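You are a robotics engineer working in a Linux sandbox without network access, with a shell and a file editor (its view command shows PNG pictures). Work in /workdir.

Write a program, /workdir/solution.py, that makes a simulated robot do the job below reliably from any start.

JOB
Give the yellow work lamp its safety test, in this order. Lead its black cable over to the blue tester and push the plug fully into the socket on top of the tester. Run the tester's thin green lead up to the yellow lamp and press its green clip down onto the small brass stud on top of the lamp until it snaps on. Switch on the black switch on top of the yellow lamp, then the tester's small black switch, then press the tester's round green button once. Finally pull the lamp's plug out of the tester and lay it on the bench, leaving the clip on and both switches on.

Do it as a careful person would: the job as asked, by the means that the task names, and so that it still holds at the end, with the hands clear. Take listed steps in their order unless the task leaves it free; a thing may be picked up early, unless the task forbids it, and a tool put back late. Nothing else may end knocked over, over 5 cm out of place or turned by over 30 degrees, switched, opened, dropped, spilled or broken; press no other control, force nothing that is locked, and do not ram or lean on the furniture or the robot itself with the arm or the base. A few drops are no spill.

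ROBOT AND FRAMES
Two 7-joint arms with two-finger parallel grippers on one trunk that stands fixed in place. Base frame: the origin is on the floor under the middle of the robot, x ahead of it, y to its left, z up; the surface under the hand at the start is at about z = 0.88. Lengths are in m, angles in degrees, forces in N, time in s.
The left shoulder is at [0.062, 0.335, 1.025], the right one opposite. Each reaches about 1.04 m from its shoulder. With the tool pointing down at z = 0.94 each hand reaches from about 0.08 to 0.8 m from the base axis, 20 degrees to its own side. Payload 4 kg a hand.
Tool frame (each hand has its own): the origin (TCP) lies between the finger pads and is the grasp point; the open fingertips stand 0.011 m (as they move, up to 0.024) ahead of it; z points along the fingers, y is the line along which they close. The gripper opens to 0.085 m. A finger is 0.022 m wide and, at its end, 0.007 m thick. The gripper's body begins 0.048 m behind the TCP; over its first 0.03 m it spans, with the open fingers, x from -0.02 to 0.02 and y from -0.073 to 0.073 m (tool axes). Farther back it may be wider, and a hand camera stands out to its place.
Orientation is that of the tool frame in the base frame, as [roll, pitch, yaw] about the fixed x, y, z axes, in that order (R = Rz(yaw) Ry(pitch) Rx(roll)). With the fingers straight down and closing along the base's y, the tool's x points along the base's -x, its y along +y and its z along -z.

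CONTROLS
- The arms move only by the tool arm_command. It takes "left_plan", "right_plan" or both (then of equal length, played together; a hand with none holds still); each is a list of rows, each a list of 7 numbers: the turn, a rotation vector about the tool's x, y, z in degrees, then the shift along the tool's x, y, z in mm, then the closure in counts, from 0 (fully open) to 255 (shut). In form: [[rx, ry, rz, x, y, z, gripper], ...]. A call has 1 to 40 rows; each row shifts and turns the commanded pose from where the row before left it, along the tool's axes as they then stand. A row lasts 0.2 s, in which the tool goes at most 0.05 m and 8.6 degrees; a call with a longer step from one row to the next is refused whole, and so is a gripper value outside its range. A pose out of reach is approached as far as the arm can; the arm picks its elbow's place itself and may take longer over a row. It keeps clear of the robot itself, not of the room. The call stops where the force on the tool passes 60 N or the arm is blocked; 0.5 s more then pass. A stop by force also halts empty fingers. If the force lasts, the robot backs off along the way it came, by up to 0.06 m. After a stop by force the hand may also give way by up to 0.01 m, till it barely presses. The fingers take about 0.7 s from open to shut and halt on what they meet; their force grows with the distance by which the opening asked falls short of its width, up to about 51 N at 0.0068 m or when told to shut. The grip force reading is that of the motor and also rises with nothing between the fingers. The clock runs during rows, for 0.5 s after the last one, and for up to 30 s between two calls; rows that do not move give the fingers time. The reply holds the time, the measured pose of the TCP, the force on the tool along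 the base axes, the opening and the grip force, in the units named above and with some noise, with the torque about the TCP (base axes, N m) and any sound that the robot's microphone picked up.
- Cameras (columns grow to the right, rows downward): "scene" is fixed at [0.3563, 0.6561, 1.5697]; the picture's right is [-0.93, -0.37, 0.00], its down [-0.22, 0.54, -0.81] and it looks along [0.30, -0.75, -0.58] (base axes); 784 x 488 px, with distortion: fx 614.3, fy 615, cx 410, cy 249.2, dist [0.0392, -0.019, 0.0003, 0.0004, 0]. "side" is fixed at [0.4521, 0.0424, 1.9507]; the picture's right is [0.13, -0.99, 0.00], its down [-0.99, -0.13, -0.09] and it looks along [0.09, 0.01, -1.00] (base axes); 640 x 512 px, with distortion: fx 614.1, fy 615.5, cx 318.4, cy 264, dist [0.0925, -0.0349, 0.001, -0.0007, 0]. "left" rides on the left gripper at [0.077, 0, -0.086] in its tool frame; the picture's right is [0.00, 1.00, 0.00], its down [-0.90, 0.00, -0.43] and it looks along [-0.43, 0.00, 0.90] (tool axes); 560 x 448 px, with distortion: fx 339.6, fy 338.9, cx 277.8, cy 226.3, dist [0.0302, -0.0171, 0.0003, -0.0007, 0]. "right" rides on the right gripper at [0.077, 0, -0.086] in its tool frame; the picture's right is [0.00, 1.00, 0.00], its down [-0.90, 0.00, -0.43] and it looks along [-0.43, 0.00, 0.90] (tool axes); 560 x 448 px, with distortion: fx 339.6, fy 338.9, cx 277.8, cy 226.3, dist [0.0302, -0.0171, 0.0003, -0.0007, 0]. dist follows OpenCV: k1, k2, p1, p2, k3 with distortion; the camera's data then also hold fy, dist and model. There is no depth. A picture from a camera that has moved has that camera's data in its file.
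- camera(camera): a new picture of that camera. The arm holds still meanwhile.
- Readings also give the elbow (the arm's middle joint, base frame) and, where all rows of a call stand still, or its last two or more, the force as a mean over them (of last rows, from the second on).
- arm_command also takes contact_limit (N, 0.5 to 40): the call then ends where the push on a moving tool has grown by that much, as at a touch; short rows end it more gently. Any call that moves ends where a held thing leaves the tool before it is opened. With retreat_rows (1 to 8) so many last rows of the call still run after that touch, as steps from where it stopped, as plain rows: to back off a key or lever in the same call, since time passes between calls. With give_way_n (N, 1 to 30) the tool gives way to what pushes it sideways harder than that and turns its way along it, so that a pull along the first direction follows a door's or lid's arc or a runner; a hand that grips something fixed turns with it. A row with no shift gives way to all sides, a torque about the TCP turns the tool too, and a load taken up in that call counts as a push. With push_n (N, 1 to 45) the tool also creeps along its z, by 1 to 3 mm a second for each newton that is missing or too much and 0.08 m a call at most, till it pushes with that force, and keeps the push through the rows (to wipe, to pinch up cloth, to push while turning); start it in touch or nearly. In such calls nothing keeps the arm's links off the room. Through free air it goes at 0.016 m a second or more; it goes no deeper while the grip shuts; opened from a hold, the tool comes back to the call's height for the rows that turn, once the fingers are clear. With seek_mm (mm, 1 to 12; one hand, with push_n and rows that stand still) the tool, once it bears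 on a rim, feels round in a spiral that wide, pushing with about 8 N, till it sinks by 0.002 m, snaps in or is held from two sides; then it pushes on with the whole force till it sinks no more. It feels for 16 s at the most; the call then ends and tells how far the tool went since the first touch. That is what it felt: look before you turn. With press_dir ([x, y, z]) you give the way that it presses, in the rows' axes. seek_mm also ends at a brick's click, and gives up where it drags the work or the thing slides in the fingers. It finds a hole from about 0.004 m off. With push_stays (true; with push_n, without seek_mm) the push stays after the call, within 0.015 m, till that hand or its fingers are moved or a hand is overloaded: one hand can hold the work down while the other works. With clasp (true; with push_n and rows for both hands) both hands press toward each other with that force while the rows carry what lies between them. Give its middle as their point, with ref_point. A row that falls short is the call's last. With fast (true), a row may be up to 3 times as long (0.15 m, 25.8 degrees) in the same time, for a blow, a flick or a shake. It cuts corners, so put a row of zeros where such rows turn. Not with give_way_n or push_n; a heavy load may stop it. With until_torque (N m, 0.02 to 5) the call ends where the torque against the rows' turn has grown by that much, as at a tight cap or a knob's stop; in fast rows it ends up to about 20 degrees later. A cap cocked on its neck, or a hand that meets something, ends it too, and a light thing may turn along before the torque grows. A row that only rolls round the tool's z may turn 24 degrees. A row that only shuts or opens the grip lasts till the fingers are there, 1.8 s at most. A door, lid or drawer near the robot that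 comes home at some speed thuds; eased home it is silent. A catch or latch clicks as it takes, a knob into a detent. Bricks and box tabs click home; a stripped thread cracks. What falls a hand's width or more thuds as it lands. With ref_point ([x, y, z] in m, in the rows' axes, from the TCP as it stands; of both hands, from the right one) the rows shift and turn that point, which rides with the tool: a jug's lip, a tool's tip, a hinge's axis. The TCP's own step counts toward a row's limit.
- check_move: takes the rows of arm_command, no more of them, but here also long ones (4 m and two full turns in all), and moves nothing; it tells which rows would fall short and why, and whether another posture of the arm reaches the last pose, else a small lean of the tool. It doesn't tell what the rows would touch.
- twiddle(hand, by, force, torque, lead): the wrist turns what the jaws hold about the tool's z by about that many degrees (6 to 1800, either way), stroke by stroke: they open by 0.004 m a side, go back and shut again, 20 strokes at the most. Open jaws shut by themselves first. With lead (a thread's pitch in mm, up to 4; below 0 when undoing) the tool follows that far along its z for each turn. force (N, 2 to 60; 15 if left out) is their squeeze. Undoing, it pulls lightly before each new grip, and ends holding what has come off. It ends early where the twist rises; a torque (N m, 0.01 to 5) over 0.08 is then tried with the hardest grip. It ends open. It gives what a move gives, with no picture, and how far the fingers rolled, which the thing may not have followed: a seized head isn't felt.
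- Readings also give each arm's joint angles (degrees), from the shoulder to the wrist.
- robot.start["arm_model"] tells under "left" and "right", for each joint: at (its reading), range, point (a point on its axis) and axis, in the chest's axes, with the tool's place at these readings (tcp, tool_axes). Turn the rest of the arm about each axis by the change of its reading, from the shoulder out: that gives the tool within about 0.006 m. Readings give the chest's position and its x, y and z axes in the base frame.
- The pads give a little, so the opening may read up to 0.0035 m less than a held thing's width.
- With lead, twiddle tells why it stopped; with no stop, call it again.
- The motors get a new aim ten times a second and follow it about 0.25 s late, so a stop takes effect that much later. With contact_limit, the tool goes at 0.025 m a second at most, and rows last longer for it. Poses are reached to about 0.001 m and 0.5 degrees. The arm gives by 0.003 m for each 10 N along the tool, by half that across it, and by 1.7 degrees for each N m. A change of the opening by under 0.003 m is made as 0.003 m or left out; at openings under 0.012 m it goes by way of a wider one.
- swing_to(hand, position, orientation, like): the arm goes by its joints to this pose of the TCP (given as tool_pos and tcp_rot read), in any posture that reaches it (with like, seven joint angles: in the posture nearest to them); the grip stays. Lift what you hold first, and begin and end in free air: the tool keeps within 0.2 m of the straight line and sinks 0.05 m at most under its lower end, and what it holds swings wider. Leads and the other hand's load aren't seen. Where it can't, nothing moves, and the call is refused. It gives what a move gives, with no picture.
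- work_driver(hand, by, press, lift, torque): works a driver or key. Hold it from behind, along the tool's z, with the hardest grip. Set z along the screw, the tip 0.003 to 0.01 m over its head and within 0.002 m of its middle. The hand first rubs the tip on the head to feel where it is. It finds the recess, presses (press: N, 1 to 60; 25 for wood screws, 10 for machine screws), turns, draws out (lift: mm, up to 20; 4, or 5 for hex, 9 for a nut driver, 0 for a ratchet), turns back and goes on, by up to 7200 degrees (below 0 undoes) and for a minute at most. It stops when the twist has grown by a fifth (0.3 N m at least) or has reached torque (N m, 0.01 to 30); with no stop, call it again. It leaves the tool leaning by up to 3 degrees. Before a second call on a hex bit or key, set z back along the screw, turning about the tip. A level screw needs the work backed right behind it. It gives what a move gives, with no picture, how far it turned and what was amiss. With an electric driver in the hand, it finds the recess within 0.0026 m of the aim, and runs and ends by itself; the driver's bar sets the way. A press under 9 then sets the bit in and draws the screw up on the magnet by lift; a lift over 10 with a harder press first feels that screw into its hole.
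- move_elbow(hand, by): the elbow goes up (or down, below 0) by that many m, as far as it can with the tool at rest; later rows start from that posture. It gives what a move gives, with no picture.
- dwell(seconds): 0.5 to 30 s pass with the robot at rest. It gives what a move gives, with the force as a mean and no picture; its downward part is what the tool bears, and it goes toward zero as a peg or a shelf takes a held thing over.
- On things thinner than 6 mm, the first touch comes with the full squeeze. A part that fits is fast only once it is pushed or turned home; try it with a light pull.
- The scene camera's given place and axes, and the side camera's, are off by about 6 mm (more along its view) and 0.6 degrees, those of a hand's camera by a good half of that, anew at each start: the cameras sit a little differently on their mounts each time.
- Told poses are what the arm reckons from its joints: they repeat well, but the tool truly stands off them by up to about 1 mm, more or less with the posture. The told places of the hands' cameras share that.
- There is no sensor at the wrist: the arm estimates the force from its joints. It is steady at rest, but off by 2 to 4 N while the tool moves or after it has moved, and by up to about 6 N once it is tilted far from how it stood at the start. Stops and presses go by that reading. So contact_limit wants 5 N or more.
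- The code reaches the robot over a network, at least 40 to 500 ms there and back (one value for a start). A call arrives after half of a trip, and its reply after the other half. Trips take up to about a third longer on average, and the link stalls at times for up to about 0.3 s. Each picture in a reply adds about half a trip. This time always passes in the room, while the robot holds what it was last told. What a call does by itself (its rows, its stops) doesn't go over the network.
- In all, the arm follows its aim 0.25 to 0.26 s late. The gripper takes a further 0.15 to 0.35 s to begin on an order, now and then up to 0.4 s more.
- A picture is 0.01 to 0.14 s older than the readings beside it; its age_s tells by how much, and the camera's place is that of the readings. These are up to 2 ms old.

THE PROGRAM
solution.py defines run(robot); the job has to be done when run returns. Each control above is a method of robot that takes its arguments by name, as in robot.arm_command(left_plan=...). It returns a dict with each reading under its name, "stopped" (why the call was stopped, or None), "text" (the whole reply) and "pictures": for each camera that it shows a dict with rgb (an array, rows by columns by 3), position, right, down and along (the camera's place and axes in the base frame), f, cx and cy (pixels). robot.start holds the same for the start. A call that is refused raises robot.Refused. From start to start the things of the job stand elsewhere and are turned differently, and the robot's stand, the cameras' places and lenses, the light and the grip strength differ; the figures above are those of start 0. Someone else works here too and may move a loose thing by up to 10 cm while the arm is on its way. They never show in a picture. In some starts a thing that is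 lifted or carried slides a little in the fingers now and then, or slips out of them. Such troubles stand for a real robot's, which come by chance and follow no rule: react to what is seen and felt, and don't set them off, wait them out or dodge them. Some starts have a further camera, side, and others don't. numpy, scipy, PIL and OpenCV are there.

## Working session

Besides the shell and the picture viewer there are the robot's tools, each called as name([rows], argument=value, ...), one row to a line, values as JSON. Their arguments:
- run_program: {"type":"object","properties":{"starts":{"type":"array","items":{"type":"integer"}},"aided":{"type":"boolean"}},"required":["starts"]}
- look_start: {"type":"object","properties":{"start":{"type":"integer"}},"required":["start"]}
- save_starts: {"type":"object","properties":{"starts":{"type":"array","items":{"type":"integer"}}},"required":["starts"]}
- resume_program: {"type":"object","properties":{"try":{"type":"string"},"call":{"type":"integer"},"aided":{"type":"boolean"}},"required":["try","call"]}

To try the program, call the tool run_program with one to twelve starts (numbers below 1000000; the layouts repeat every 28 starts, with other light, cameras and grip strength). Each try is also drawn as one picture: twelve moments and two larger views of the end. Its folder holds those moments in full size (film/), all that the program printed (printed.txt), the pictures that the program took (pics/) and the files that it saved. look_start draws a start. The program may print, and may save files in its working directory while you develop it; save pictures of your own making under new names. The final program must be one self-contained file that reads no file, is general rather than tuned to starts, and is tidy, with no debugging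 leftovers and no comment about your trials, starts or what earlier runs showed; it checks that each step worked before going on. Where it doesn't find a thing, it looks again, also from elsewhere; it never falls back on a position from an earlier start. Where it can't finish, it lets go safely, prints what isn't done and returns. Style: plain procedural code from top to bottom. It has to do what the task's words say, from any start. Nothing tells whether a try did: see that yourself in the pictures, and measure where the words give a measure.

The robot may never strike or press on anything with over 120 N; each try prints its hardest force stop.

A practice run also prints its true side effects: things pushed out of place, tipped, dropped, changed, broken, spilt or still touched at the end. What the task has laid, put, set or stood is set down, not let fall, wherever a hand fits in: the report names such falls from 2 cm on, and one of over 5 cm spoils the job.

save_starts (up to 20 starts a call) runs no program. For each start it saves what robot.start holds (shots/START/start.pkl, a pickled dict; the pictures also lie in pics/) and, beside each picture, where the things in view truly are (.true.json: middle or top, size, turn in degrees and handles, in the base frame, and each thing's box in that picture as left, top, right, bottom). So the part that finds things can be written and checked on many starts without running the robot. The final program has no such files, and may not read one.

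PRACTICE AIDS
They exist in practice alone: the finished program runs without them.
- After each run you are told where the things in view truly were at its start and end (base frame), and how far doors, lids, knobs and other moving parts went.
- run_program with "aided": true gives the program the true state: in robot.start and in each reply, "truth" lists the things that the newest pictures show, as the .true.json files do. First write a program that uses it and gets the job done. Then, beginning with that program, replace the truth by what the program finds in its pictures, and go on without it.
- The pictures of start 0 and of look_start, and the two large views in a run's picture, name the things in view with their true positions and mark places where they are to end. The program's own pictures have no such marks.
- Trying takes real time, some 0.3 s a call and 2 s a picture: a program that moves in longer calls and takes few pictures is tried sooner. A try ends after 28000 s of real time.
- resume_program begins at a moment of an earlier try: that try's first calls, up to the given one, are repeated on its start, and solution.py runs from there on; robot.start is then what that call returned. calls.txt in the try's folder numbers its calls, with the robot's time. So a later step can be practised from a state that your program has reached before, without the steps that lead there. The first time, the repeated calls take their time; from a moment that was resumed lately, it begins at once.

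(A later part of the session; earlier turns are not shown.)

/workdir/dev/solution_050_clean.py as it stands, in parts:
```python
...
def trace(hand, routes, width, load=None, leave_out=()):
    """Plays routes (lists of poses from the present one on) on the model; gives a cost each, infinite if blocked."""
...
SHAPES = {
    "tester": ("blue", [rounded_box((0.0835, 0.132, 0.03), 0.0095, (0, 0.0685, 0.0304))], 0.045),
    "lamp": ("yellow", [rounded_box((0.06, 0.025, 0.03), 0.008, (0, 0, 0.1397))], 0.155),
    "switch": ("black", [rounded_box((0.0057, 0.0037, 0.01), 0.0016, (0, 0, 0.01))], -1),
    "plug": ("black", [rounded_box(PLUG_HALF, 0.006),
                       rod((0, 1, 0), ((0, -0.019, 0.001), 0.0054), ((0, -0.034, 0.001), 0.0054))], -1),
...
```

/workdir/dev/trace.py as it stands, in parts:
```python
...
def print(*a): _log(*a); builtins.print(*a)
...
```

View /tmp/a.png

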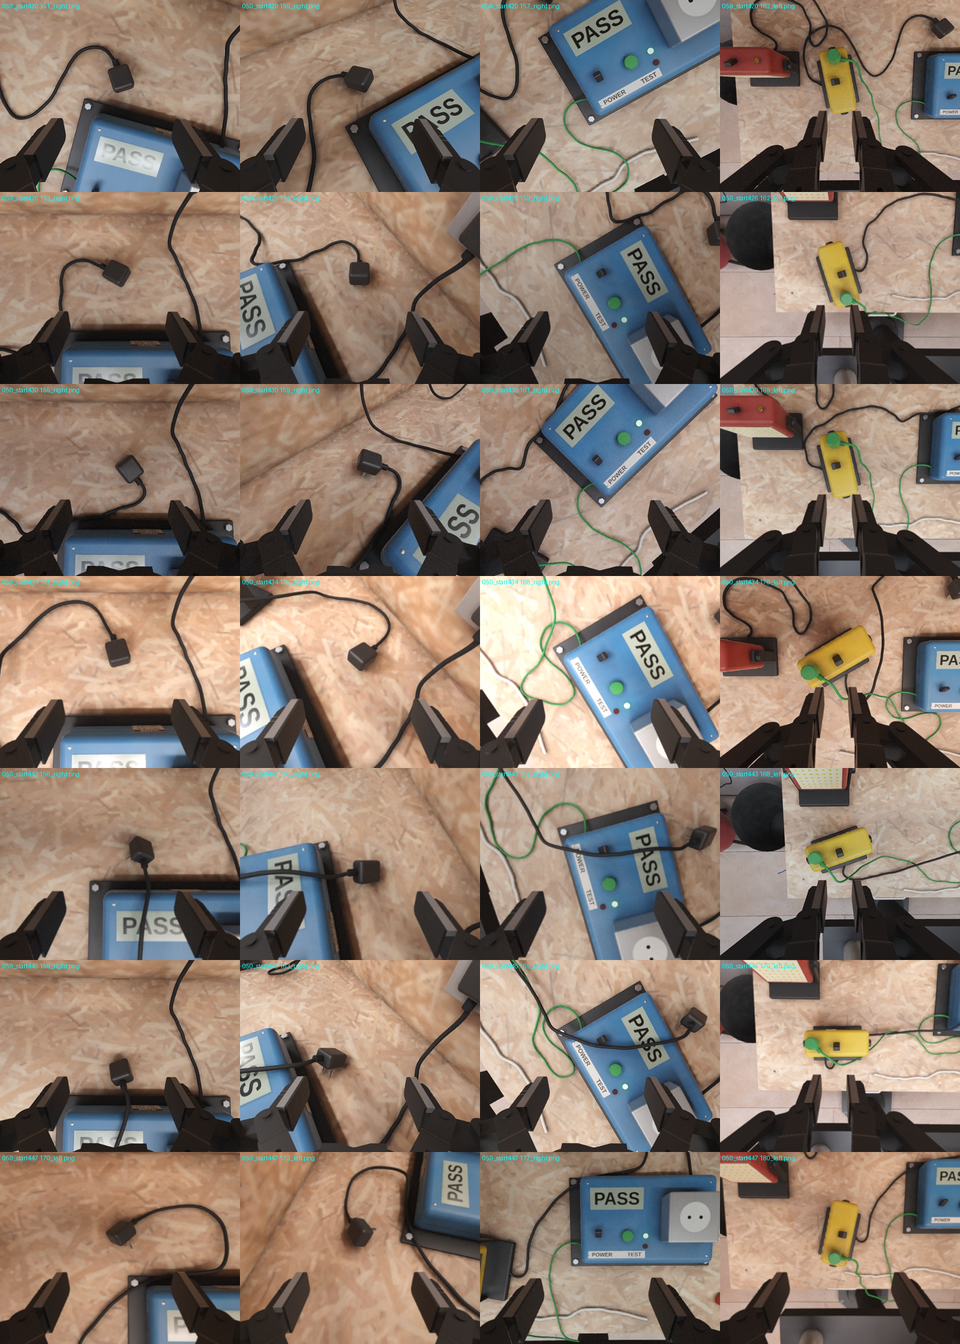

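View /tmp/b.png

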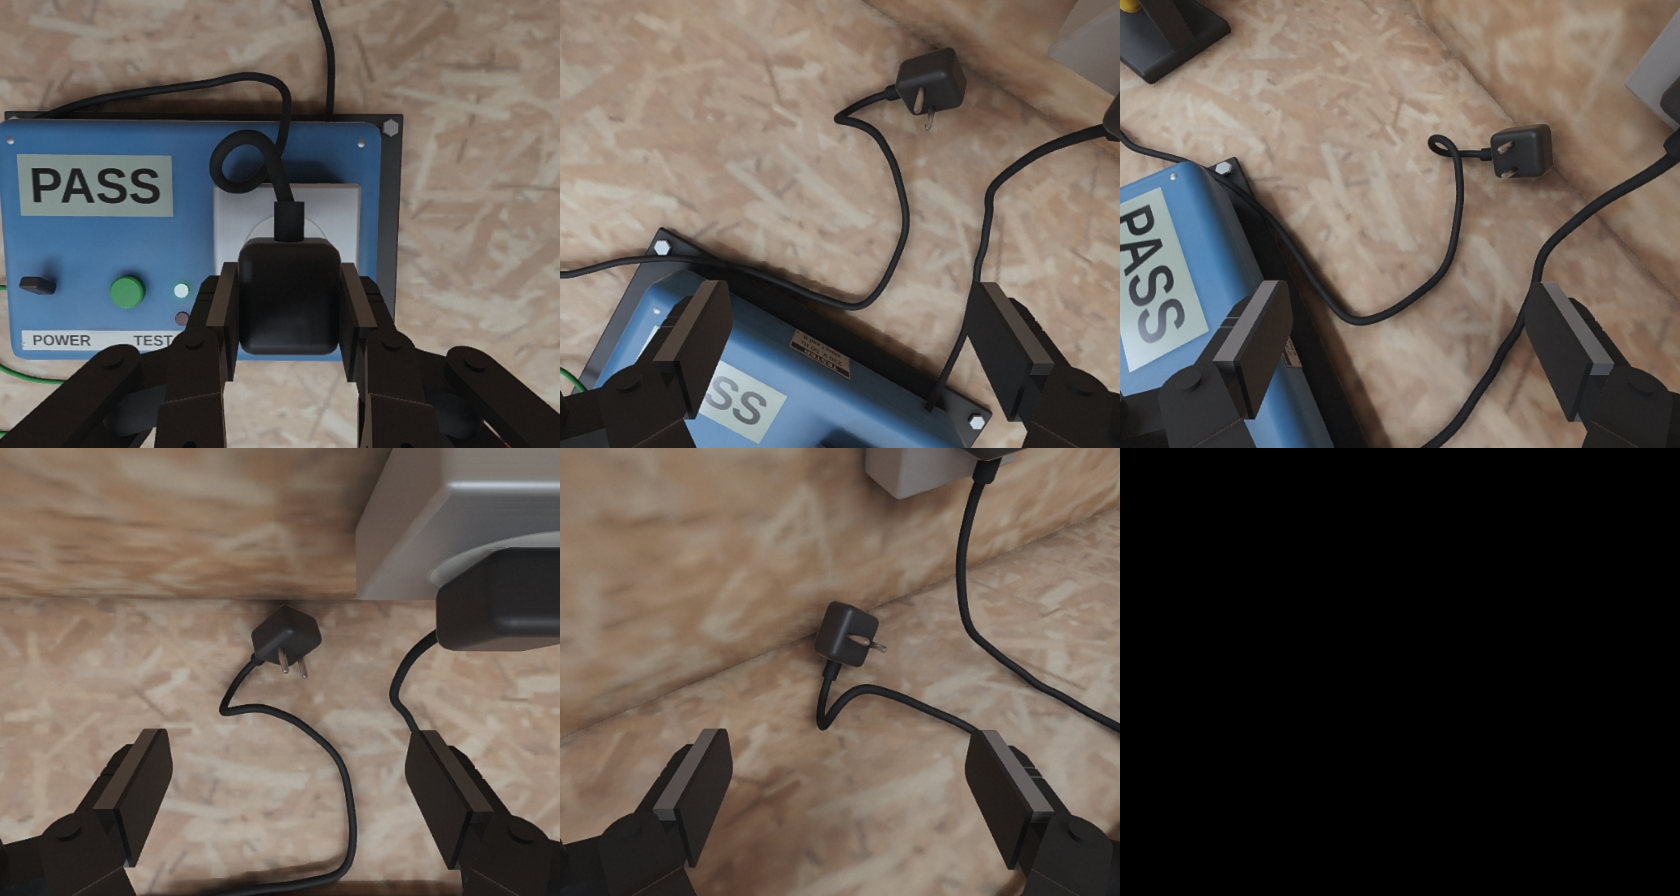

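```bash
cd /workdir; cat dev/parts/60_find.py dev/parts/99_run.py; ls dev/x_*; grep -n "" runs/050_start432/calls.txt | tail -40
```

```text
# ---------------------------------------------------------------- finding the things

# A shape is its colour, its convex parts, and the height in its own frame under which its outline is not used.
SHAPES = {
    "tester": ("blue", [rounded_box((0.0835, 0.132, 0.03), 0.0095, (0, 0.0685, 0.0304))], 0.045),
    "lamp": ("yellow", [rounded_box((0.06, 0.025, 0.03), 0.008, (0, 0, 0.1397))], 0.155),
    "switch": ("black", [rounded_box((0.0057, 0.0037, 0.01), 0.0016, (0, 0, 0.01))], -1),
    "plug": ("black", [rounded_box(PLUG_HALF, 0.006),
                       rod((0, 1, 0), ((0, -0.019, 0.001), 0.0054), ((0, -0.034, 0.001), 0.0054))], -1),
    "clip": ("green", [rod(UP, ((0, 0, -0.012), 0.0113), ((0, 0, 0.0144), 0.01), ((0, 0, 0.017), 0.008)),
                       rod((0, 1, 0), ((0, -0.01, -0.0103), 0.0037), ((0, -0.02, -0.0103), 0.0037))], -1),
}
ON_BENCH = (0.01, 0.01, 0.0002, 0.1, 0.1, 6)


def survey(shift=0.0):
    """Both hands look over the bench from several poses, and so do the fixed cameras."""
    for hand in HANDS:
        want_fingers(hand, OPEN)
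        if not park(hand):
            return
    views = [take_picture(camera) for camera in known["fixed cameras"]]
    for position, heading, tilt in SURVEY:
        move_both({hand: mirrored(hand, np.array(position) + [shift, 0, 0], heading, tilt) for hand in HANDS})
        views += [take_picture(hand) for hand in HANDS]
    move_both({hand: rest_pose(hand) for hand in HANDS})
    for hand in HANDS:
        if hand not in known["mount error"]:
            calibrate(hand, [view for view in views if view["camera"] == hand])
    known["survey"] = views
    find_lamp(views)
    for place in likely_places(views, "red", [BENCH_Z + 0.165], (0.116, 0.048)):
        known["other lamp"] = shifted(place, -0.165 * UP)


def patch(view, image, middle, radius):
    """An image's values on a level square round a point, with their places and distances from it."""
    steps = np.arange(-radius, radius, 0.0004)
    points = grid(middle[0] + steps, middle[1] + steps, middle[2])
    pixels = project(view, points)
    clear = in_picture(view, pixels).all() and not hidden(view["pose"][:3, 3], middle, view["screens"])
    return sample(image, pixels), points, np.linalg.norm(points - middle, axis=-1) if clear else None


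def between_holes(views, near):
    """For each view that shows two dark holes near a place, the point between them."""
    middles = []
    for view in views:
        black, points, away = patch(view, tone(view, "black"), near, 0.018)
        if away is not None:
            holes = np.clip(black + 0.3, 0, 1) * (away < 0.018)
            if 100 < holes.sum() < 500:
                middles.append(np.average(points.reshape(-1, 3), axis=0, weights=holes.ravel()))
    return middles


def find_tester():
    """Places the tester by the outline of its case and then by the two holes of its socket."""
    views = [view for view in known["survey"] if view["camera"] in HANDS]
    for place in likely_places(known["survey"], "blue", [BENCH_Z + 0.06], (0.26, 0.16)):
        for yaw in (-90, 90):
            pose = place @ frame(turn(UP, yaw)) @ frame(position=(0, -0.0685, -0.06))
            pose, share = fit(views, SHAPES["tester"], pose, ON_BENCH)
            for _ in range(3):
                middles = between_holes(views, placed(pose, SOCKET))
                if middles:
                    pose = frame(pose[:3, :3], np.median(middles, axis=0) - SOCKET)
            if share > 0.3 and len(middles) >= 2:
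                known["tester"] = pose
                return True
    return False


def stud_evidence(views, lamp):
    """Above zero where the pictures show a dark spot at the stud's place on the lamp, below where they show none."""
    evidence = 0.0
    for view in views:
        bright, _, away = patch(view, view["rgb"][..., :2].sum(axis=-1), placed(lamp, STUD), 0.016)
        green = patch(view, tone(view, "green"), placed(lamp, STUD), 0.008)[0]
        if away is not None and green.max() < 0.5:
            contrast = 1 - bright[away < 0.004].mean() / np.median(bright[(away > 0.013) & (away < 0.016)])
            evidence += np.clip(contrast - 0.08, -0.08, 0.15)
    return evidence


def place_lamp(pose, views):
    """Notes the lamp's pose: with the clip, once that is on, and till then turned round if the stud is opposite."""
    turned = pose @ frame(turn(UP, 180))
    if known["clip is on"]:
        known["clip"] = pose @ inverse(known["lamp"]) @ known["clip"]
    elif stud_evidence(views, turned) > stud_evidence(views, pose) + 0.04:
        pose = turned
    known["lamp"] = pose


def find_lamp(views):
    near = [view for view in views if view["camera"] in HANDS]
    for place in likely_places(views, "yellow", [BENCH_Z + 0.165], (0.116, 0.048)):
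        pose, share = fit(near, SHAPES["lamp"], shifted(place, -0.165 * UP), ON_BENCH, (25, 16, 12, 8, 5, 3, 2))
        if share > 0.3:
            sides = (pose, pose @ frame(turn(UP, 180)))
            place_lamp(min(sides, key=lambda side: turn_between(side, known.get("lamp", pose))), near)
            return True
    return False


def look_at(hand, target, distance, wish, load=None, leave_out=(), unseen=()):
    """A picture of target from a free pose; wish gives a cost for the direction from target to the camera.

    Where there is room, the camera stays farther off than that distance, which keeps the fingers over loops of cable.
    """
    poses = np.array([viewing_pose(target, distance + more, heading, tilt)
                      for more in (0, 0.045) for heading in range(-135, 136, 15) for tilt in range(10, 81, 10)])
    cameras = poses[:, :3, :3] @ CAMERA_PLACE + poses[:, :3, 3]
    cost = 2 * awkwardness(hand, poses, OPEN if load is None else opening(hand), load, leave_out)
    cost += wish(unit(cameras - target)) + distance_between(poses, aim(hand)) + turn_between(poses, aim(hand)) / 150
    cost += (np.maximum(BENCH_Z + 0.15 - poses[:, 2, 3], 0) / 0.04) ** 2
    rim = target + 0.02 * np.array([level(degrees) for degrees in range(0, 360, 60)])
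    screens = obstacles(leave_out + unseen) + hand_boxes(other_hand(hand), hand)[-2:]
    for index in np.flatnonzero(np.isfinite(cost)):
        cost[index] += 4 * hidden(cameras[index], rim, screens).mean()
    for index in np.argsort(cost)[:min(3, np.isfinite(cost).sum())]:
        before = known["reading"]
        if travel(hand, poses[index], load, leave_out):
            return take_picture(hand)
        if known["reading"]["stopped"] and known["reading"] is not before:
            break
    return None


def from_above(directions):
    return (angle_between(directions, UP) / 25) ** 2


def nearer_hand(target):
    return min(HANDS, key=lambda hand: np.linalg.norm(target - shoulder(hand)))


def check_lamp(hand, load=None, leave_out=()):
    """Looks at the lamp from above and places it anew, wherever it now stands."""
    for _ in range(3):
        before = known["lamp"]
        view = look_at(hand, placed(before, LAMP_PIVOT), 0.22, from_above, load, leave_out, ("lamp switch", "clip"))
        if view is None:
            return None
        near, far = (fit([view], SHAPES["lamp"], before, ON_BENCH, wide + (8, 5, 3, 2)) for wide in ((), (25, 12)))
        pose, share = far if far[1] > near[1] + 0.04 else near
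        if share > 0.5 and distance_between(pose, before) < 0.02:
            place_lamp(pose, [view])
            return view
        if not find_lamp([view]):
            find_lamp([view] + [take_picture(camera) for camera in known["fixed cameras"] + [other_hand(hand)]])
    return None


def resting_poses(name, position):
    """Ways in which the plug or the clip is likely to lie here, each with a handicap for how seldom it does."""
    if name == "plug":
        leans = [(turn((1, 0, 0), tilt), 0.0) for tilt in (0, 20, 40, 70, -25, -70)]
        leans += [(turn((0, 1, 0), roll), 0.03) for roll in (-90, 90)]
    else:
        leans = [(np.eye(3), 0.0)] + [(turn((0, 1, 0), 90) @ turn(UP, roll), 0.03) for roll in range(0, 360, 60)]
    return [(frame(turn(UP, yaw) @ lean, position), handicap) for lean, handicap in leans for yaw in range(0, 360, 20)]


def contrast(views, shape, pose):
    """A rough measure of how well a shape covers its colour and no more."""
    colour, parts, _ = shape
    total = 0.0
    for view in views:
        points, normals = outline(view, parts, pose, 4.0)
        if len(points):
            pixels = project(view, placed(pose, points))[:, None] + np.array([-3, 3])[:, None] * normals[:, None]
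            inside, outside = np.clip(sample(tone(view, colour), pixels), 0, 1).mean(axis=0)
            total += inside - 0.5 * outside
    return total / len(views)


def pin_evidence(views, pose):
    """How clearly something thin stands out where the pins of a plug in this pose would be."""
    total = 0.0
    for view, tip in itertools.product(views, PIN_TIPS):
        points = placed(pose, tip + np.outer(np.linspace(0.002, 0.014, 7), UP))
        across = 0.0045 * unit(np.cross(pose[:3, 2], points[0] - view["pose"][:3, 3]))
        strip = points[:, None] + np.array([-1, 0, 1])[:, None] * across
        covered = hidden(view["pose"][:3, 3], strip, view["screens"] + [box(pose, -PLUG_HALF, PLUG_HALF)])
        left, pin, right = np.moveaxis(sample(view["rgb"], project(view, strip)), 1, 0)
        standout = np.minimum(np.abs(pin - left).mean(axis=1), np.abs(pin - right).mean(axis=1))
        total += np.sum(np.clip(standout / 10 - 1, -1, 2)[~covered.any(axis=1)])
    return total


def pins_side(views, pose):
    """The plug's outline is the same upside down; this picks the pose whose pins show and stand on, not in, things."""
    def merit(side):
        lowest = room_at(placed(side, np.vstack([PIN_TIPS, *SHAPES["plug"][1]])), obstacles(("socket",))).min()
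        return pin_evidence(views, side) / 10 + side[2, 2] + min(lowest + 0.004, 0) / 0.003 - abs(lowest) / 0.008

    return max((pose, pose @ frame(turn((0, 1, 0), 180))), key=merit)


def scored_fits(views, name, guesses, reaches):
    """Fits from the most promising guesses, each with a score: the share of its outline that fits, plus pins seen."""
    shape, fits = SHAPES[name], []
    for pose, handicap in sorted(guesses, key=lambda guess: guess[1] / 2 - contrast(views, shape, guess[0]))[:10]:
        pose, score = fit(views, shape, pose, (0.005, 0.005, 0.005, 12, 8, 12), reaches)
        if name == "plug":
            pose = pins_side(views, pose)
            score += np.clip(pin_evidence(views, pose) / 200, 0, 0.25)
        fits.append((score - handicap, pose))
    return fits


def pose_in(views, name, position):
    """The pose of the plug or the clip near a position and its score; poor fits are tried again, turned all ways."""
    radius = 0.0205 if name == "plug" else 0.013
    ball = (SHAPES[name][0], [rounded_box(np.full(3, radius), radius)], -1)
    middle = fit(views, ball, frame(position=position), (0.01, 0.01, 0.01, 0, 0, 0), (24, 16, 12))[0][:3, 3]
    fits = scored_fits(views, name, resting_poses(name, middle), (12, 8, 5, 3, 2))
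    for _ in range(6):
        fits.sort(key=lambda entry: -entry[0])
        if not 0.2 < fits[0][0] < 0.68:
            break
        guesses = [(pose @ frame(rotation) @ small_move(known["random"].normal(0, 3 * [0.003] + 3 * [0.2])), 0.03)
                   for _, pose in fits[:10] for rotation in Rotation.create_group("O").as_matrix()]
        fits += scored_fits(views, name, guesses, (7, 5, 3, 2))
    score, pose = max(fits, key=lambda entry: entry[0])
    return pose, score


def cable_near(views, middle):
    """Points round a place that are black in all of these views, and not for a known thing: a cable."""
    steps = np.arange(-0.06, 0.061, 0.003)
    heights = np.arange(max(BENCH_Z + 0.003, middle[2] - 0.03), middle[2] + 0.07, 0.003)
    points = np.array([grid(middle[0] + steps, middle[1] + steps, height) for height in heights])
    dark = boxes_of("plate", "foot", "yoke", "switch", "plug")
    if "plug" in known:
        dark.append(box(known["plug"], (-0.008, -0.055, -0.008), (0.008, 0.0, 0.009)))
    black = len(views) > 1
    for view in views:
        pixels = project(view, points.reshape(len(heights), -1, 3))
        black = black & (sample(cv2.dilate(tone(view, "black"), np.ones((3, 3))), pixels) > 0.5)
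    points = points.reshape(len(heights), -1, 3)[black]
    for view in views:
        origin = view["pose"][:3, 3]
        points = points[~hidden(origin, origin + 3 * (points - origin), view["screens"] + dark)]
    return points


def places_for(name, views, count):
    """Where these views suggest the plug or the clip: on the bench, on the tester, in the socket or on the lamp."""
    size, heights = (0.036, (0.018, 0.031, 0.08, 0.109)) if name == "plug" else (0.022, (0.016, 0.076, 0.19))
    solids = boxes_of("head", "foot", "yoke", "plate", "tester", "socket", "button", "outlet", "gun", "wall")
    places = likely_places(views, SHAPES[name][0], BENCH_Z + np.array(heights), (size, size), count, solids)
    return [place[:3, 3] for place in places if np.linalg.norm(place[:3, 3] - placed(known["tester"], BUTTON)) > 0.03]


def socket_goals():
    """The plug's two poses in the socket, each with a cost; its cable had better leave toward the wall."""
    return [(known["tester"] @ frame(turn(UP, yaw), PLUG_HOME), cost) for yaw, cost in ((90, 0), (-90, 4))]


def above_home(pose):
    return pose[2, 3] - placed(known["tester"], PLUG_HOME)[2]


def seated(pose):
    """The plug's pose when it is home, the same way round as this one."""
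    return min((goal for goal, _ in socket_goals()), key=lambda goal: turn_between(goal, pose))


def on_bench(plug):
    return plug[2, 3] < BENCH_Z + 0.037


def plug_in_socket():
    """Whether the plug, as last seen, stands with its pins in the socket."""
    plug = known.get("plug")
    return plug is not None and distance_between(plug, seated(plug)) < 0.017 and turn_between(plug, seated(plug)) < 25


def socket_is_filled(views):
    """Whether it is black where the top of a seated plug would be; that holds also with the cable lying across."""
    top = placed(known["tester"], PLUG_HOME + PLUG_HALF * UP)
    patches = [patch(view, tone(view, "black"), top, 0.011) for view in views]
    shares = [np.mean(black > 0.3) for black, _, away in patches if away is not None]
    return len(shares) > 0 and min(shares) > 0.8


def two_more_views(hand, place, views):
    """Adds close views of a place: the very first from above, and each other one from well aside of those so far."""
    def apart(ways):
        sights = [view["pose"][:3, 3] - place for view in views]
        return sum((np.maximum(42 - angle_between(ways, sight), 0) / 12) ** 2 for sight in sights)

    for _ in range(2):
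        view = look_at(hand, place, 0.2, apart if views else from_above)
        if view is None:
            break
        views = views + [view]
    return views


def follow(views, colour, start, steps):
    """Points a centimetre apart on a cable of this colour, from the two of start on: the best of many smooth courses.

    Where a view shows a broad patch of that colour, or nothing, the cable may or may not run.
    """
    shades, disc = [np.clip(tone(view, colour), 0, 1) for view in views], np.ones((17, 17))
    strands = [cv2.GaussianBlur(shade - 0.55 * cv2.morphologyEx(shade, cv2.MORPH_OPEN, disc), (0, 0), 1.5)
               for shade in shades]
    bends = np.array(list(itertools.product((-0.35, 0, 0.35), repeat=3)))
    courses, scores = np.array([start]), np.zeros(1)
    for _ in range(steps):
        ways = unit(courses[:, -1] - courses[:, -2])[:, None]
        onward = unit(ways + bends + known["random"].normal(0, 0.08, (len(ways), len(bends), 3)))
        ahead, seen = courses[:, -1, None] + 0.01 * onward, []
        for view, strand in zip(views, strands):
            pixels = project(view, ahead)
            clear = in_picture(view, pixels) & ~hidden(view["pose"][:3, 3], ahead, view["screens"])
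            seen.append(np.where(clear, sample(strand, pixels), 0.4))
        height = ahead[..., 2] - BENCH_Z
        unlikely = (angle_between(ways, onward) / 42) ** 2 + 0.5 * onward[..., 2] ** 2 + 6 * height + 2 * (height < 0)
        totals = (scores[:, None] + np.mean(seen, axis=0) + np.min(seen, axis=0) - unlikely).ravel()
        ahead, order = ahead.reshape(-1, 3), np.argsort(-totals)
        best = order[np.sort(np.unique(np.round(ahead[order] / 0.002), axis=0, return_index=True)[1])[:300]]
        courses, scores = np.concatenate([courses[best // len(bends)], ahead[best, None]], axis=1), totals[best]
    return courses[0]


def measure_winding(views):
    """Notes how far the black cable winds round the plug on its way to the lamp, anticlockwise from above."""
    plug = known["plug"]
    course = follow(views, "black", placed(plug, [(0, -0.024, 0.001), (0, -0.034, 0.001)]), 24)
    bearings = bearing(np.vstack([course, known["lamp"][:3, 3]]) - plug[:3, 3])
    known["winding"] = wrapped(np.diff(bearings)).sum()


def map_cable(hand, name, views):
    """Notes where the cables run near a thing; beside the clip, a third view tells that more exactly."""
    middle = known[name][:3, 3]
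    if name == "clip":
        known["lead"] = follow(views, "green", placed(known[name], [(0, -0.01, -0.0103), (0, -0.02, -0.0103)]), 5)
    else:
        measure_winding(views)
    known["cable"] = cable_near(views, middle)
    if name == "clip" and len(views) == 2 and np.sum(np.linalg.norm(known["cable"] - middle, axis=1) < 0.04) > 10:
        across = unit(np.cross(*(view["pose"][:3, 3] - middle for view in views)))
        third = look_at(hand, middle, 0.22, lambda ways: (np.maximum(0.55 - np.abs(ways @ across), 0) / 0.12) ** 2,
                        unseen=(name,))
        if third:
            known["cable"] = cable_near(views + [third], middle)


def best_find(name, views, place, radius):
    """The best pose that these views give the plug or the clip near a place, clear of other things, and its score."""
    best, best_score = frame(position=place), 0.0
    for near in places_for(name, views, 3) if views else []:
        if math.dist(near[:2], place[:2]) < radius and best_score < 0.68:
            pose, score = pose_in(views, name, near)
            if score > best_score and room_at(pose[:3, 3], obstacles()) > 0.005:
                best, best_score = pose, score
    return best, best_score


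def look_closely(name, place, least_score, allowance=0.0, widely=True):
    """Places the plug or the clip from close views of a place; tells whether it is there.

    Its fit needs that score, less the allowance if it lies right at the place. What shows only near the rim of the
    pictures is followed up with new ones, and so is a doubtful fit.
    """
    hand = nearer_hand(place)
    want_fingers(hand, OPEN)
    if distance_between(aim(other_hand(hand)), frame(position=place)) < 0.35:
        park(other_hand(hand))
    views = two_more_views(hand, place, [])
    in_socket = name == "plug" and socket_is_filled(views)
    pose, score = best_find(name, views, place, 0.16 if widely else 0.06)
    away = math.dist(pose[:3, 3], place)
    needed = 0.62 if in_socket else least_score - allowance * np.clip((0.1 - away) / 0.06, 0, 1)
    promising = score > (needed if in_socket else needed - 0.12)
    if promising and away > 0.06 and widely:
        return look_closely(name, pose[:3, 3], least_score, 0.05, False)
    if promising and score < 0.6:
        views = two_more_views(hand, pose[:3, 3], views)
        pose, score = best_find(name, views, pose[:3, 3], 0.06)
        needed = min(needed, least_score - 0.045 * (len(views) - 2))
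    if score > needed:
        known[name] = pose
    elif in_socket:
        fits = [fit(views, SHAPES[name], goal, (0.001, 0.001, 0.005, 2, 2, 2)) for goal, _ in socket_goals()]
        known[name] = max(fits, key=lambda entry: entry[1])[0]
    if name == "plug" and plug_in_socket():
        known[name] = shifted(seated(known[name]), above_home(known[name]) * UP)
    if name in known:
        map_cable(hand, name, views)
    return name in known


def find_loose(name):
    """Finds the plug or the clip: where it was last, else by the views of the whole bench, else by new ones."""
    least_score, shifts = 0.55, (None, 0.0, 0.05)
    if name in known:
        if look_closely(name, known.pop(name)[:3, 3], least_score, 0.17):
            return True
        shifts = (0.0, 0.05, -0.03)
    for shift in shifts:
        if shift is not None:
            survey(shift)
        if any(look_closely(name, place, least_score) for place in places_for(name, known["survey"], 4)[:3]):
            return True
        least_score -= 0.07
    return False


def switch_is_on(view, pivot, presumed=False):
    """Whether a lever shows on its on side; where it shows on neither, the answer is as presumed."""
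    off, on = (fit([view], SHAPES["switch"], pivot @ frame(turn((1, 0, 0), lean)), (0.001,) * 3 + (2,) * 3, (4, 2))[1]
               for lean in (30, -30))
    return on > off if max(on, off) > 0.2 else presumed


def get_ready():
    for hand in HANDS:
        if measured(hand)[2, 3] < 1.2:
            move(hand, shifted(measured(hand), 0.07 * UP))
        swing_to_rest(hand)
    for shift in (0.0, 0.05, -0.05):
        survey(shift)
        if "lamp" in known and find_tester():
            for place in places_for("clip", known["survey"], 1):
                known["clip"] = frame(position=place)
            return True
    return False


def still_set():
    """Sees that the clip and both switches have stayed on; a switch that has not is put on again."""
    for name in ("tester", "lamp"):
        view = look_at_switch(name)
        if not (view and (switch_is_on(view, pivot_of(name), True) or switch_on(name))):
            return False
    return clip_is_on(view)


def clear_away():
    """Lays down whatever is still held and takes both hands out of the way."""
    for hand in HANDS:
        if holds(hand):
            lay_down(hand, known["held"])
    for hand in HANDS:
        park(hand)


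def run(robot):
    start = robot.start
    known.clear()
    known.update({"robot": robot, "reading": start, "model": start["arm_model"],
                  "chest": np.array(start["chest position"]), "random": np.random.default_rng(0),
                  "fixed cameras": [camera for camera in start["pictures"] if camera not in HANDS],
                  "closure": dict.fromkeys(HANDS, 0), "holder": None, "mount error": {}, "gain": {},
                  "sounds": [], "tried": [], "laid down": [], "clip is on": False})
    known["aim"] = {hand: measured(hand) for hand in HANDS}
    steps = [("find the tester and the lamp", get_ready),
             ("plug the lamp into the tester", plug_in),
             ("snap the clip onto the stud", clip_on),
             ("switch the lamp on", lambda: switch_on("lamp")),
             ("switch the tester on", lambda: switch_on("tester")),
             ("press the test button", run_test),
             ("unplug the lamp and lay the plug on the bench", unplug),
             ("see that the clip and both switches are still on", still_set)]
    try:
        while steps and steps[0][1]():
            print("Done:", steps.pop(0)[0])
    except (robot.Refused, ArithmeticError, LookupError, ValueError, cv2.error) as trouble:
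        print("Giving up:", repr(trouble))
    for words, _ in steps:
        print("Not done:", words)
    clear_away()
dev/x_base.py
dev/x_collect.py
dev/x_drop.py
dev/x_exp.py
dev/x_film.py
dev/x_limit.py
dev/x_mech.py
dev/x_plug.py
dev/x_pull.py
dev/x_push.py
dev/x_state.py
dev/x_sw.py
dev/x_tog.py
197:197 431.0 s arm_command
198:198 432.7 s swing_to
199:199 434.3 s swing_to
200:200 435.9 s swing_to
201:201 437.4 s swing_to
202:202 439.0 s swing_to
203:203 439.1 s camera
204:204 441.0 s arm_command
205:205 442.6 s arm_command
206:206 444.9 s arm_command
207:207 446.8 s arm_command
208:208 449.5 s arm_command
209:209 451.1 s arm_command
210:210 451.3 s camera
211:211 455.5 s arm_command
212:212 457.1 s move_elbow
213:213 459.8 s arm_command
214:214 461.1 s arm_command
215:215 462.9 s arm_command
216:216 464.6 s arm_command
217:217 466.4 s arm_command
218:218 466.5 s camera
219:219 469.0 s arm_command
220:220 470.4 s move_elbow
221:221 470.6 s camera
222:222 474.8 s arm_command
223:223 477.6 s move_elbow
224:224 477.7 s camera
225:225 480.1 s arm_command
226:226 482.0 s move_elbow
227:227 482.1 s camera
228:228 488.7 s arm_command
229:229 489.9 s arm_command
230:230 491.0 s arm_command
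231:231 493.4 s swing_to
232:232 497.3 s arm_command
233:233 497.5 s camera
234:234 500.7 s arm_command
235:235 500.9 s camera
236:236 503.5 s arm_command
```

```bash
cd /workdir; cat dev/x_limit.py; cat dev/trace.py | head -80; cat dev/parts/50_camera.py; cat runs/050_start432/pics/263_right.json; grep -n "PIN_TIPS\|PLUG_HALF =" dev/parts/*.py
```

```text
STATE = {'model': {'left': {'at': [38.77, -1.07, 13.57, 63.85, 0.23, 117.15, 155.05], 'range': [[-175.0, 175.0], [-126.0, 126.0], [-175.0, 175.0], [2.0, 145.0], [-175.0, 175.0], [-117.0, 117.0], [-175.0, 175.0]], 'point': [[0.06, 0.33, -0.1284], [0.0634, 0.3342, 0.0], [0.0643, 0.3416, 0.2103], [0.0585, 0.3383, 0.4207], [0.2237, 0.254, 0.516], [0.309, 0.2139, 0.5644], [0.309, 0.2135, 0.397]], 'axis': [[0.0, 0.0, -1.0], [0.6262, 0.7796, 0.0], [-0.0146, 0.0117, 0.9998], [0.4258, 0.9048, -0.0044], [0.8056, -0.3769, 0.457], [0.4242, 0.9056, -0.0009], [0.0004, -0.0012, -1.0]], 'slides': [False, False, False, False, False, False, False], 'tcp': [0.309, 0.2134, 0.2549], 'tool_axes': [[-1.0, 0.0026, -0.0004], [0.0026, 1.0, -0.0012], [0.0004, -0.0012, -1.0]]}, 'right': {'at': [-107.83, -17.92, -80.02, 89.88, -17.71, 93.18, -152.77], 'range': [[-175.0, 175.0], [-126.0, 126.0], [-175.0, 175.0], [2.0, 145.0], [-175.0, 175.0], [-117.0, 117.0], [-175.0, 175.0]], 'point': [[0.06, -0.33, -0.1284], [0.0549, -0.3284, 0.0], [0.0686, -0.2648, 0.2002], [0.0913, -0.1978, 0.3984], [0.2791, -0.2879, 0.408], [0.3732, -0.3362, 0.4138], [0.3733, -0.336, 0.2464]], 'axis': [[0.0, 0.0, 1.0], [0.952, -0.3061, 0.0], [-0.0942, -0.2929, -0.9515], [0.4518, 0.8391, -0.303], [-0.8873, 0.4578, -0.0552], [0.4585, 0.8887, 0.0008], [-0.0001, -0.0008, 1.0]], 'slides': [False, False, False, False, False, False, False], 'tcp': [0.3733, -0.3358, 0.1043], 'tool_axes':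 [[-1.0, 0.0011, -0.0001], [0.0011, 1.0, 0.0008], [0.0001, 0.0008, -1.0]]}}, 'chest': np.array([0.0001, 0.0001, 1.0248]), 'tester': np.array([[0.999999, -0.000937, -0.000433, 0.550164], [0.000937, 0.999999, -0.000419, -0.145752], [0.000433, 0.000419, 1.0, 0.880105], [0.0, 0.0, 0.0, 1.0]]), 'other lamp': np.array([[0.0, -1.0, 0.0, 0.605], [1.0, 0.0, 0.0, 0.46], [0.0, 0.0, 1.0, 0.88], [0.0, 0.0, 0.0, 1.0]]), 'mount error': {'left': np.array([[0.999979, 0.005009, 0.004146, -0.001799], [-0.005004, 0.999987, -0.001263, 0.000529], [-0.004152, 0.001242, 0.999991, 0.005216], [0.0, 0.0, 0.0, 1.0]]), 'right': np.array([[0.999996, 0.001132, -0.002745, 0.002336], [-0.001141, 0.999995, -0.003077, -0.003924], [0.002742, 0.00308, 0.999991, 0.001528], [0.0, 0.0, 0.0, 1.0]])}, 'gain': {'scene': np.array([1.172816, 1.190014, 1.209199]), 'side': np.array([1.155565, 1.152878, 1.166709]), 'left': np.array([1.152413, 1.153887, 1.158263]), 'right': np.array([1.073677, 1.044973, 1.052721])}, 'fixed cameras': ['scene', 'side'], 'lamp': np.array([[-0.361588, -0.932338, 6.9e-05, 0.628453], [0.932338, -0.361588, -0.000113, 0.28285], [0.00013, 2.3e-05, 1.0, 0.879709], [0.0, 0.0, 0.0, 1.0]])}
def run(robot):
    global lift
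    known.clear()
    known.update({"robot": robot, "reading": robot.start, "random": np.random.default_rng(0), "sounds": [], "tried": [], "clip is on": False, "cable": np.zeros((0, 3)), "laid down": [], "winding": 0.0, "survey": []})
    known.update(STATE)
    known["closure"] = {"left": 255, "right": 0}
    known["aim"] = {hand: measured(hand) for hand in HANDS}
    tool = frame(Rotation.from_euler("xyz", [-179.3, -29.9, -0.6], degrees=True).as_matrix(), [0.5412, -0.0529, 1.02])
    plug = frame(turn(UP, 89.5), [0.55, -0.053, 1.009])
    known.update({"holder": "left", "held": "plug", "firm": True, "grip width": 0.036, "hold": inverse(tool) @ plug, "taken from": frame(turn(UP, 7), [0.788, 0.187, 0.908]), "clip": frame(position=[0.47, 0.17, 0.897])})
    real, lift = lift, lambda hand: False
    done = insert_plug("left")
    lift = real
    if not done:
        put_away("left", "plug", socket_goals())
    else:
        look_at_plug()
    print("first insert", done, "plug_in", plug_in())


# ---- development tracing
import warnings; warnings.simplefilter("ignore")
import pickle, time as _time, builtins, traceback
_LINES = []
def _log(*a): _LINES.append(" ".join(map(str, a)))
def print(*a): _log(*a); builtins.print(*a)
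LOG = {"views": [], "depth": 0}
def _short(x):
    if isinstance(x, np.ndarray) and x.shape == (4, 4):
        return f"[{np.round(x[:3, 3] * 1000, 1).tolist()} {np.round(Rotation.from_matrix(x[:3, :3]).as_euler('xyz', degrees=True), 1).tolist()}]"
    if isinstance(x, np.ndarray): return str(np.round(x, 3).tolist()) if x.size < 7 else f"arr{x.shape}"
    if isinstance(x, dict): return f"v{x.get('id')}" if 'rgb' in x else 'dict'
    if isinstance(x, (list, tuple)): return "(" + ",".join(_short(y) for y in x[:3]) + (f"..{len(x)})" if len(x) > 3 else ")")
    if isinstance(x, float): return f"{x:.3f}"
    return 'fn' if callable(x) else str(x)
def _say(*a): _log(f"{known['reading']['time_s']:6.1f}", "  " * LOG["depth"], *a)
def _wrap(name, enter=True):
    f = globals()[name]
    def g(*a, **k):
        if enter: _say(name, *[_short(x) for x in a]); LOG["depth"] += 1
        t = _time.process_time()
        try: r = f(*a, **k)
        finally:
            if enter: LOG["depth"] -= 1
        if not (name == 'fit' and LOG.get('quiet')):
            _say(name, *([] if enter else [_short(x) for x in a if not (isinstance(x, tuple) and len(x) in (3, 6))][:3]), "->", _short(r), *([f"cpu {_time.process_time() - t:.1f}"] if _time.process_time() - t > 0.5 else []))
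        return r
    globals()[name] = g
_pose_in = pose_in
def pose_in(*a):
    LOG['quiet'] = True
    try: return _pose_in(*a)
    finally: LOG['quiet'] = False
for _n in "nudge spread_cable bring_in_low check_hold swing_elbow_in close_on still_set pull_plug map_cable survey find_tester find_lamp find_loose check_lamp take_hold lay_down insert_plug push_plug_home snap_clip push_lever look_at_switch turn_lever lead_round_lamp switch_on run_test press_on_plug put_away unplug".split(): _wrap(_n)
for _n in "best_find fit pose_in likely_places plan_carry best_goal switch_is_on socket_is_filled clip_is_on stud_evidence cable_near travel settle_at".split(): _wrap(_n, False)
_mw = measure_winding
def measure_winding(views):
    _mw(views); _say('WINDING', round(known['winding']))
_move = move
def move(hand, *poses, **k):
    q = joints(hand)[None]; a = arm_chain(hand, q)[0][0]
    if len(poses) == 3 and 'contact_limit' not in k:
        for p in poses:
            for g in between(a, p, np.arange(1, 16) / 15): q = step_joints(hand, q, g[None], 3)
            a = p
    r = _move(hand, *poses, **k)
    if len(poses) == 3 and 'contact_limit' not in k:
        e = np.linalg.norm(arm_chain(hand, q)[1][0, 3] - arm_chain(hand, joints(hand)[None])[1][0, 3])
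        if e > 0.03: _say('ELBOW OFF', round(e, 3), 'predicted', np.round(q[0]).astype(int).tolist())
    return r
_display = display
def display(hand):
    d = _display(hand); _say('display', round(float(d @ LOG.get('d', d)), 2)); LOG['d'] = d; return d
class _Spy:
    def __init__(self, robot): self.r = robot; self.Refused = robot.Refused; self.start = robot.start; self.n = 0
    def __getattr__(self, name):
        def call(**k):
            self.n += 1
            r = getattr(self.r, name)(**k)
            if name == 'camera':
                LOG['truth'] = r.get('truth', []); return r
            hs = [h for h in HANDS if h + '_plan' in k or k.get('hand') == h] or ['left']; h = hs[0]
            extra = [l[:60] for l in r['text'].split('\n') if l and not l.startswith(('left_', 'right_', 'left joints', 'right joints', 'chest', 'time_s', 'stops so'))]
            _log(f"{r['time_s']:6.1f}", "  " * LOG["depth"], f"#{self.n}", name[:5], ''.join(x[0].upper() for x in hs), len(k.get(h + '_plan', [])), {a: b for a, b in k.items() if a in ('push_n', 'seek_mm', 'contact_limit')} or '',
                  np.round(np.array(r[h + '_tool_pos']) * 1000, 1).tolist(), r[h + '_tcp_rot'], 'q', np.round(r[h + '_joint angles']).astype(int).tolist(), 'F', r[h + '_wrist_force'], 'w', r[h + '_width'], extra or '')
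            return r
        return call
_take_picture = take_picture
def take_picture(camera):
    v = _take_picture(camera); v['id'] = known['robot'].n; v['truth'] = LOG.get('truth'); LOG['views'].append(v)
    ts = [f"{t['name'].split()[-1]} {t['centre']} y{t.get('yaw')} t{t.get('tilt')}" for t in v['truth'] or [] if t['name'] in ('yellow task lamp plug', 'green earth clip', 'yellow task lamp')]
    _say(f"#{v['id']} pic", camera, *(ts if LOG['depth'] != 1 or 'tester' in known else []))
    return v
_run = run
def run(robot):
    try: _run(_Spy(robot))
    finally:
        open('trace.txt', 'w').write("\n".join(_LINES) + "\n")


# ---------------------------------------------------------------- cameras

def take_picture(camera):
    """A new view: the picture, the camera's corrected pose and, for a hand camera, the hand's state."""
    picture = call("camera", camera=camera)["pictures"][camera]
    view = {"camera": camera, "fy": picture["f"], "dist": np.zeros(5), **picture}
    view["told"] = frame(unit([view["right"], view["down"], view["along"]]).T, view["position"])
    view["pose"] = view["told"] @ known["mount error"].get(camera, np.eye(4))
    view["screens"] = [screen for hand in HANDS for screen in hand_boxes(hand, camera)]
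    if camera in HANDS:
        view["tool"] = measured(camera)
    if camera not in known["gain"]:
        balance(view)
    return view


def project(view, points):
    local = (np.asarray(points, float) - view["pose"][:3, 3]) @ view["pose"][:3, :3]
    depth = np.maximum(local[..., 2], 1e-3)
    x, y = np.clip(local[..., 0] / depth, -1.5, 1.5), np.clip(local[..., 1] / depth, -1.5, 1.5)
    k1, k2, p1, p2, k3 = view["dist"]
    square = x * x + y * y
    scale = 1 + square * (k1 + square * (k2 + square * k3))
    across = x * scale + 2 * p1 * x * y + p2 * (square + 2 * x * x)
    down = y * scale + p1 * (square + 2 * y * y) + 2 * p2 * x * y
    return np.stack([view["f"] * across + view["cx"], view["fy"] * down + view["cy"]], axis=-1)


def camera_rays(view, pixels):
    """Directions of these pixels in the camera's own axes."""
    lens = np.array([[view["f"], 0, view["cx"]], [0, view["fy"], view["cy"]], [0, 0, 1]])
    flat = cv2.undistortPoints(np.asarray(pixels, float).reshape(-1, 1, 2), lens, np.array(view["dist"], float))
    return unit(np.c_[flat[:, 0], np.ones(len(flat))])


def on_plane(pose, rays, height):
    """Where rays from a camera pose meet a level plane."""
    rays = rays @ pose[:3, :3].T
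    return pose[:3, 3] + rays * ((height - pose[2, 3]) / rays[:, 2])[:, None]


def sample(image, pixels):
    """Image values at a grid or list of pixel positions; zero outside the picture."""
    grid = np.asarray(pixels, np.float32).reshape(len(pixels), -1, 2)
    return cv2.remap(np.asarray(image, np.float32), grid[..., 0], grid[..., 1], cv2.INTER_LINEAR)


def viewing_pose(target, distance, heading, tilt, roll=0.0):
    """The tool pose from which the hand camera has target in clear view, just beyond the fingertips."""
    pose = tool_pose(target, heading, tilt, roll)
    return shifted(pose, -pose[:3, :3] @ (CAMERA_PLACE + distance * CAMERA_SIGHT))


def calibrate(hand, views):
    """Finds how the hand camera sits on its mount, from the grain of the bench as seen from several poses."""
    finder = cv2.SIFT_create(1500, contrastThreshold=0.008)
    features = []
    for view in views:
        spots, looks = finder.detectAndCompute(cv2.cvtColor(view["rgb"], cv2.COLOR_RGB2GRAY), None)
        features.append((camera_rays(view, [spot.pt for spot in spots]), looks))
    pairs = []
    for first, second in itertools.combinations(range(len(views)), 2):
        matches = cv2.BFMatcher(crossCheck=True).match(features[first][1], features[second][1])
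        rays = features[first][0][[m.queryIdx for m in matches]], features[second][0][[m.trainIdx for m in matches]]
        gap = on_plane(views[first]["told"], rays[0], BENCH_Z) - on_plane(views[second]["told"], rays[1], BENCH_Z)
        close = np.linalg.norm(gap, axis=1) < 0.02
        pairs.append((views[first]["told"], rays[0][close], views[second]["told"], rays[1][close]))

    def misfit(guess):
        error, height = small_move(guess[:6]), BENCH_Z + guess[6]
        gaps = [(on_plane(one @ error, rays, height) - on_plane(two @ error, others, height))[:, :2].ravel()
                for one, rays, two, others in pairs]
        return np.concatenate(gaps + [guess * [0.1, 0.1, 0.1, 0.05, 0.05, 0.05, 0.2]])

    guess = np.zeros(7)
    for scale in (0.004, 0.0015, 0.0005):
        guess = least_squares(misfit, guess, loss="cauchy", f_scale=scale, x_scale=0.001).x
    known["mount error"][hand] = small_move(guess[:6])
    for view in views:
        view["pose"] = view["told"] @ known["mount error"][hand]
{"position": [0.8017, -0.0463, 1.148], "right": [-0.0003, -1.0, 0.0063], "down": [-0.9975, -0.0001, -0.0705], "along": [0.0705, -0.0063, -0.9975], "f": 339.6, "cx": 277.8, "cy": 226.3, "fy": 338.9, "dist": [0.0302, -0.0171, 0.0003, -0.0007, 0], "model": "radial", "age_s": 0.023}dev/parts/00_head.py:51:PLUG_HALF = np.array([0.0177, 0.0197, 0.0134])
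dev/parts/00_head.py:52:PIN_TIPS = np.array([[-0.0095, 0, -0.031], [0.0095, 0, -0.031]])
dev/parts/60_find.py:184:    for view, tip in itertools.product(views, PIN_TIPS):
dev/parts/60_find.py:198:        lowest = room_at(placed(side, np.vstack([PIN_TIPS, *SHAPES["plug"][1]])), obstacles(("socket",))).min()
```

```bash
cd /workdir; cat > /tmp/lowest.py <<'E'
import glob,re,sys,numpy as np
sys.path.insert(0,'/workdir')
import importlib.util
spec=importlib.util.spec_from_file_location('S','/workdir/dev/solution_050_clean.py'); S=importlib.util.module_from_spec(spec); spec.loader.exec_module(S)
from scipy.spatial.transform import Rotation as R
rows=[]
for d in sorted(glob.glob('/workdir/runs/0[2-4]*')):
    try: t=open(d+'/trace.txt').read(); p=open(d+'/printed.txt').read()
    except: continue
    if 'Done: unplug' not in p: continue
    m=re.findall(r'best_find plug.*-> \(\[\[([^\]]*)\] \[([^\]]*)\]\],([\d.]+)\)',t)
    if not m: continue
    pos=np.array(eval('['+m[-1][0]+']'))/1000; rot=R.from_euler('xyz',eval('['+m[-1][1]+']'),degrees=True).as_matrix()
    body=(S.SHAPES['plug'][1][0]@rot.T+pos)[:,2].min()-S.BENCH_Z
    neck=(S.SHAPES['plug'][1][1]@rot.T+pos)[:,2].min()-S.BENCH_Z
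    pins=(np.array(S.PIN_TIPS)@rot.T+pos)[:,2].min()-S.BENCH_Z
    rows.append((min(body,neck,pins),d[-12:],pos[2],body,neck,pins,m[-1][2]))
for r in sorted(rows): print('%5.1f %s z %.3f body %5.1f neck %5.1f pins %5.1f score %s'%(r[0]*1e3,r[1],r[2],r[3]*1e3,r[4]*1e3,r[5]*1e3,r[6]))
E
python3 /tmp/lowest.py > /tmp/lowest.txt; wc -l /tmp/lowest.txt; head -8 /tmp/lowest.txt; echo; tail -16 /tmp/lowest.txt
```

```text
69 /tmp/lowest.txt
-18.3 035_start127 z 0.896 body  -4.2 neck -18.3 pins  16.5 score 0.799
 -6.9 036_start143 z 0.905 body   8.4 neck  15.7 pins  -6.9 score 0.783
 -3.7 036_start160 z 0.906 body   3.4 neck  28.4 pins  -3.7 score 0.709
 -3.4 035_start120 z 0.907 body   7.7 neck  11.3 pins  -3.4 score 0.823
 -2.4 035_start123 z 0.897 body  -2.4 neck  36.4 pins  16.8 score 0.887
 -2.1 039_start363 z 0.904 body   1.3 neck  10.0 pins  -2.1 score 0.840
 -1.8 036_start144 z 0.893 body  -1.8 neck   5.0 pins  43.3 score 0.690
 -1.8 038_start337 z 0.909 body  15.6 neck  24.6 pins  -1.8 score 0.839

  0.8 035_start118 z 0.910 body  11.4 neck  12.9 pins   0.8 score 0.834
  1.1 /031_start61 z 0.907 body   4.0 neck   2.9 pins   1.1 score 0.821
  1.2 /031_start62 z 0.910 body  10.9 neck  12.0 pins   1.2 score 0.791
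  1.2 039_start360 z 0.901 body   1.2 neck  15.2 pins  27.8 score 0.920
  1.5 /031_start74 z 0.912 body  12.6 neck  15.9 pins   1.5 score 0.797
  1.5 038_start341 z 0.908 body   9.2 neck  34.2 pins   1.5 score 0.866
  1.7 035_start121 z 0.909 body   9.5 neck   8.1 pins   1.7 score 0.791
  1.7 036_start162 z 0.903 body   2.4 neck  33.9 pins   1.7 score 0.889
  1.9 /032_start83 z 0.906 body   3.6 neck  13.3 pins   1.9 score 0.789
  2.0 045_start379 z 0.907 body   4.0 neck  11.3 pins   2.0 score 0.852
  2.3 /032_start78 z 0.904 body   3.2 neck  34.7 pins   2.3 score 0.811
  2.3 039_start355 z 0.905 body   2.6 neck  11.5 pins   2.3 score 0.721
  2.4 039_start361 z 0.905 body   3.8 neck  35.5 pins   2.4 score 0.719
  3.9 /031_start59 z 0.905 body   5.3 neck  21.1 pins   3.9 score 0.809
  4.8 039_start339 z 0.906 body   4.8 neck  17.0 pins   4.9 score 0.760
  8.7 /031_start66 z 0.914 body  13.8 neck  28.3 pins   8.7 score 0.718
```

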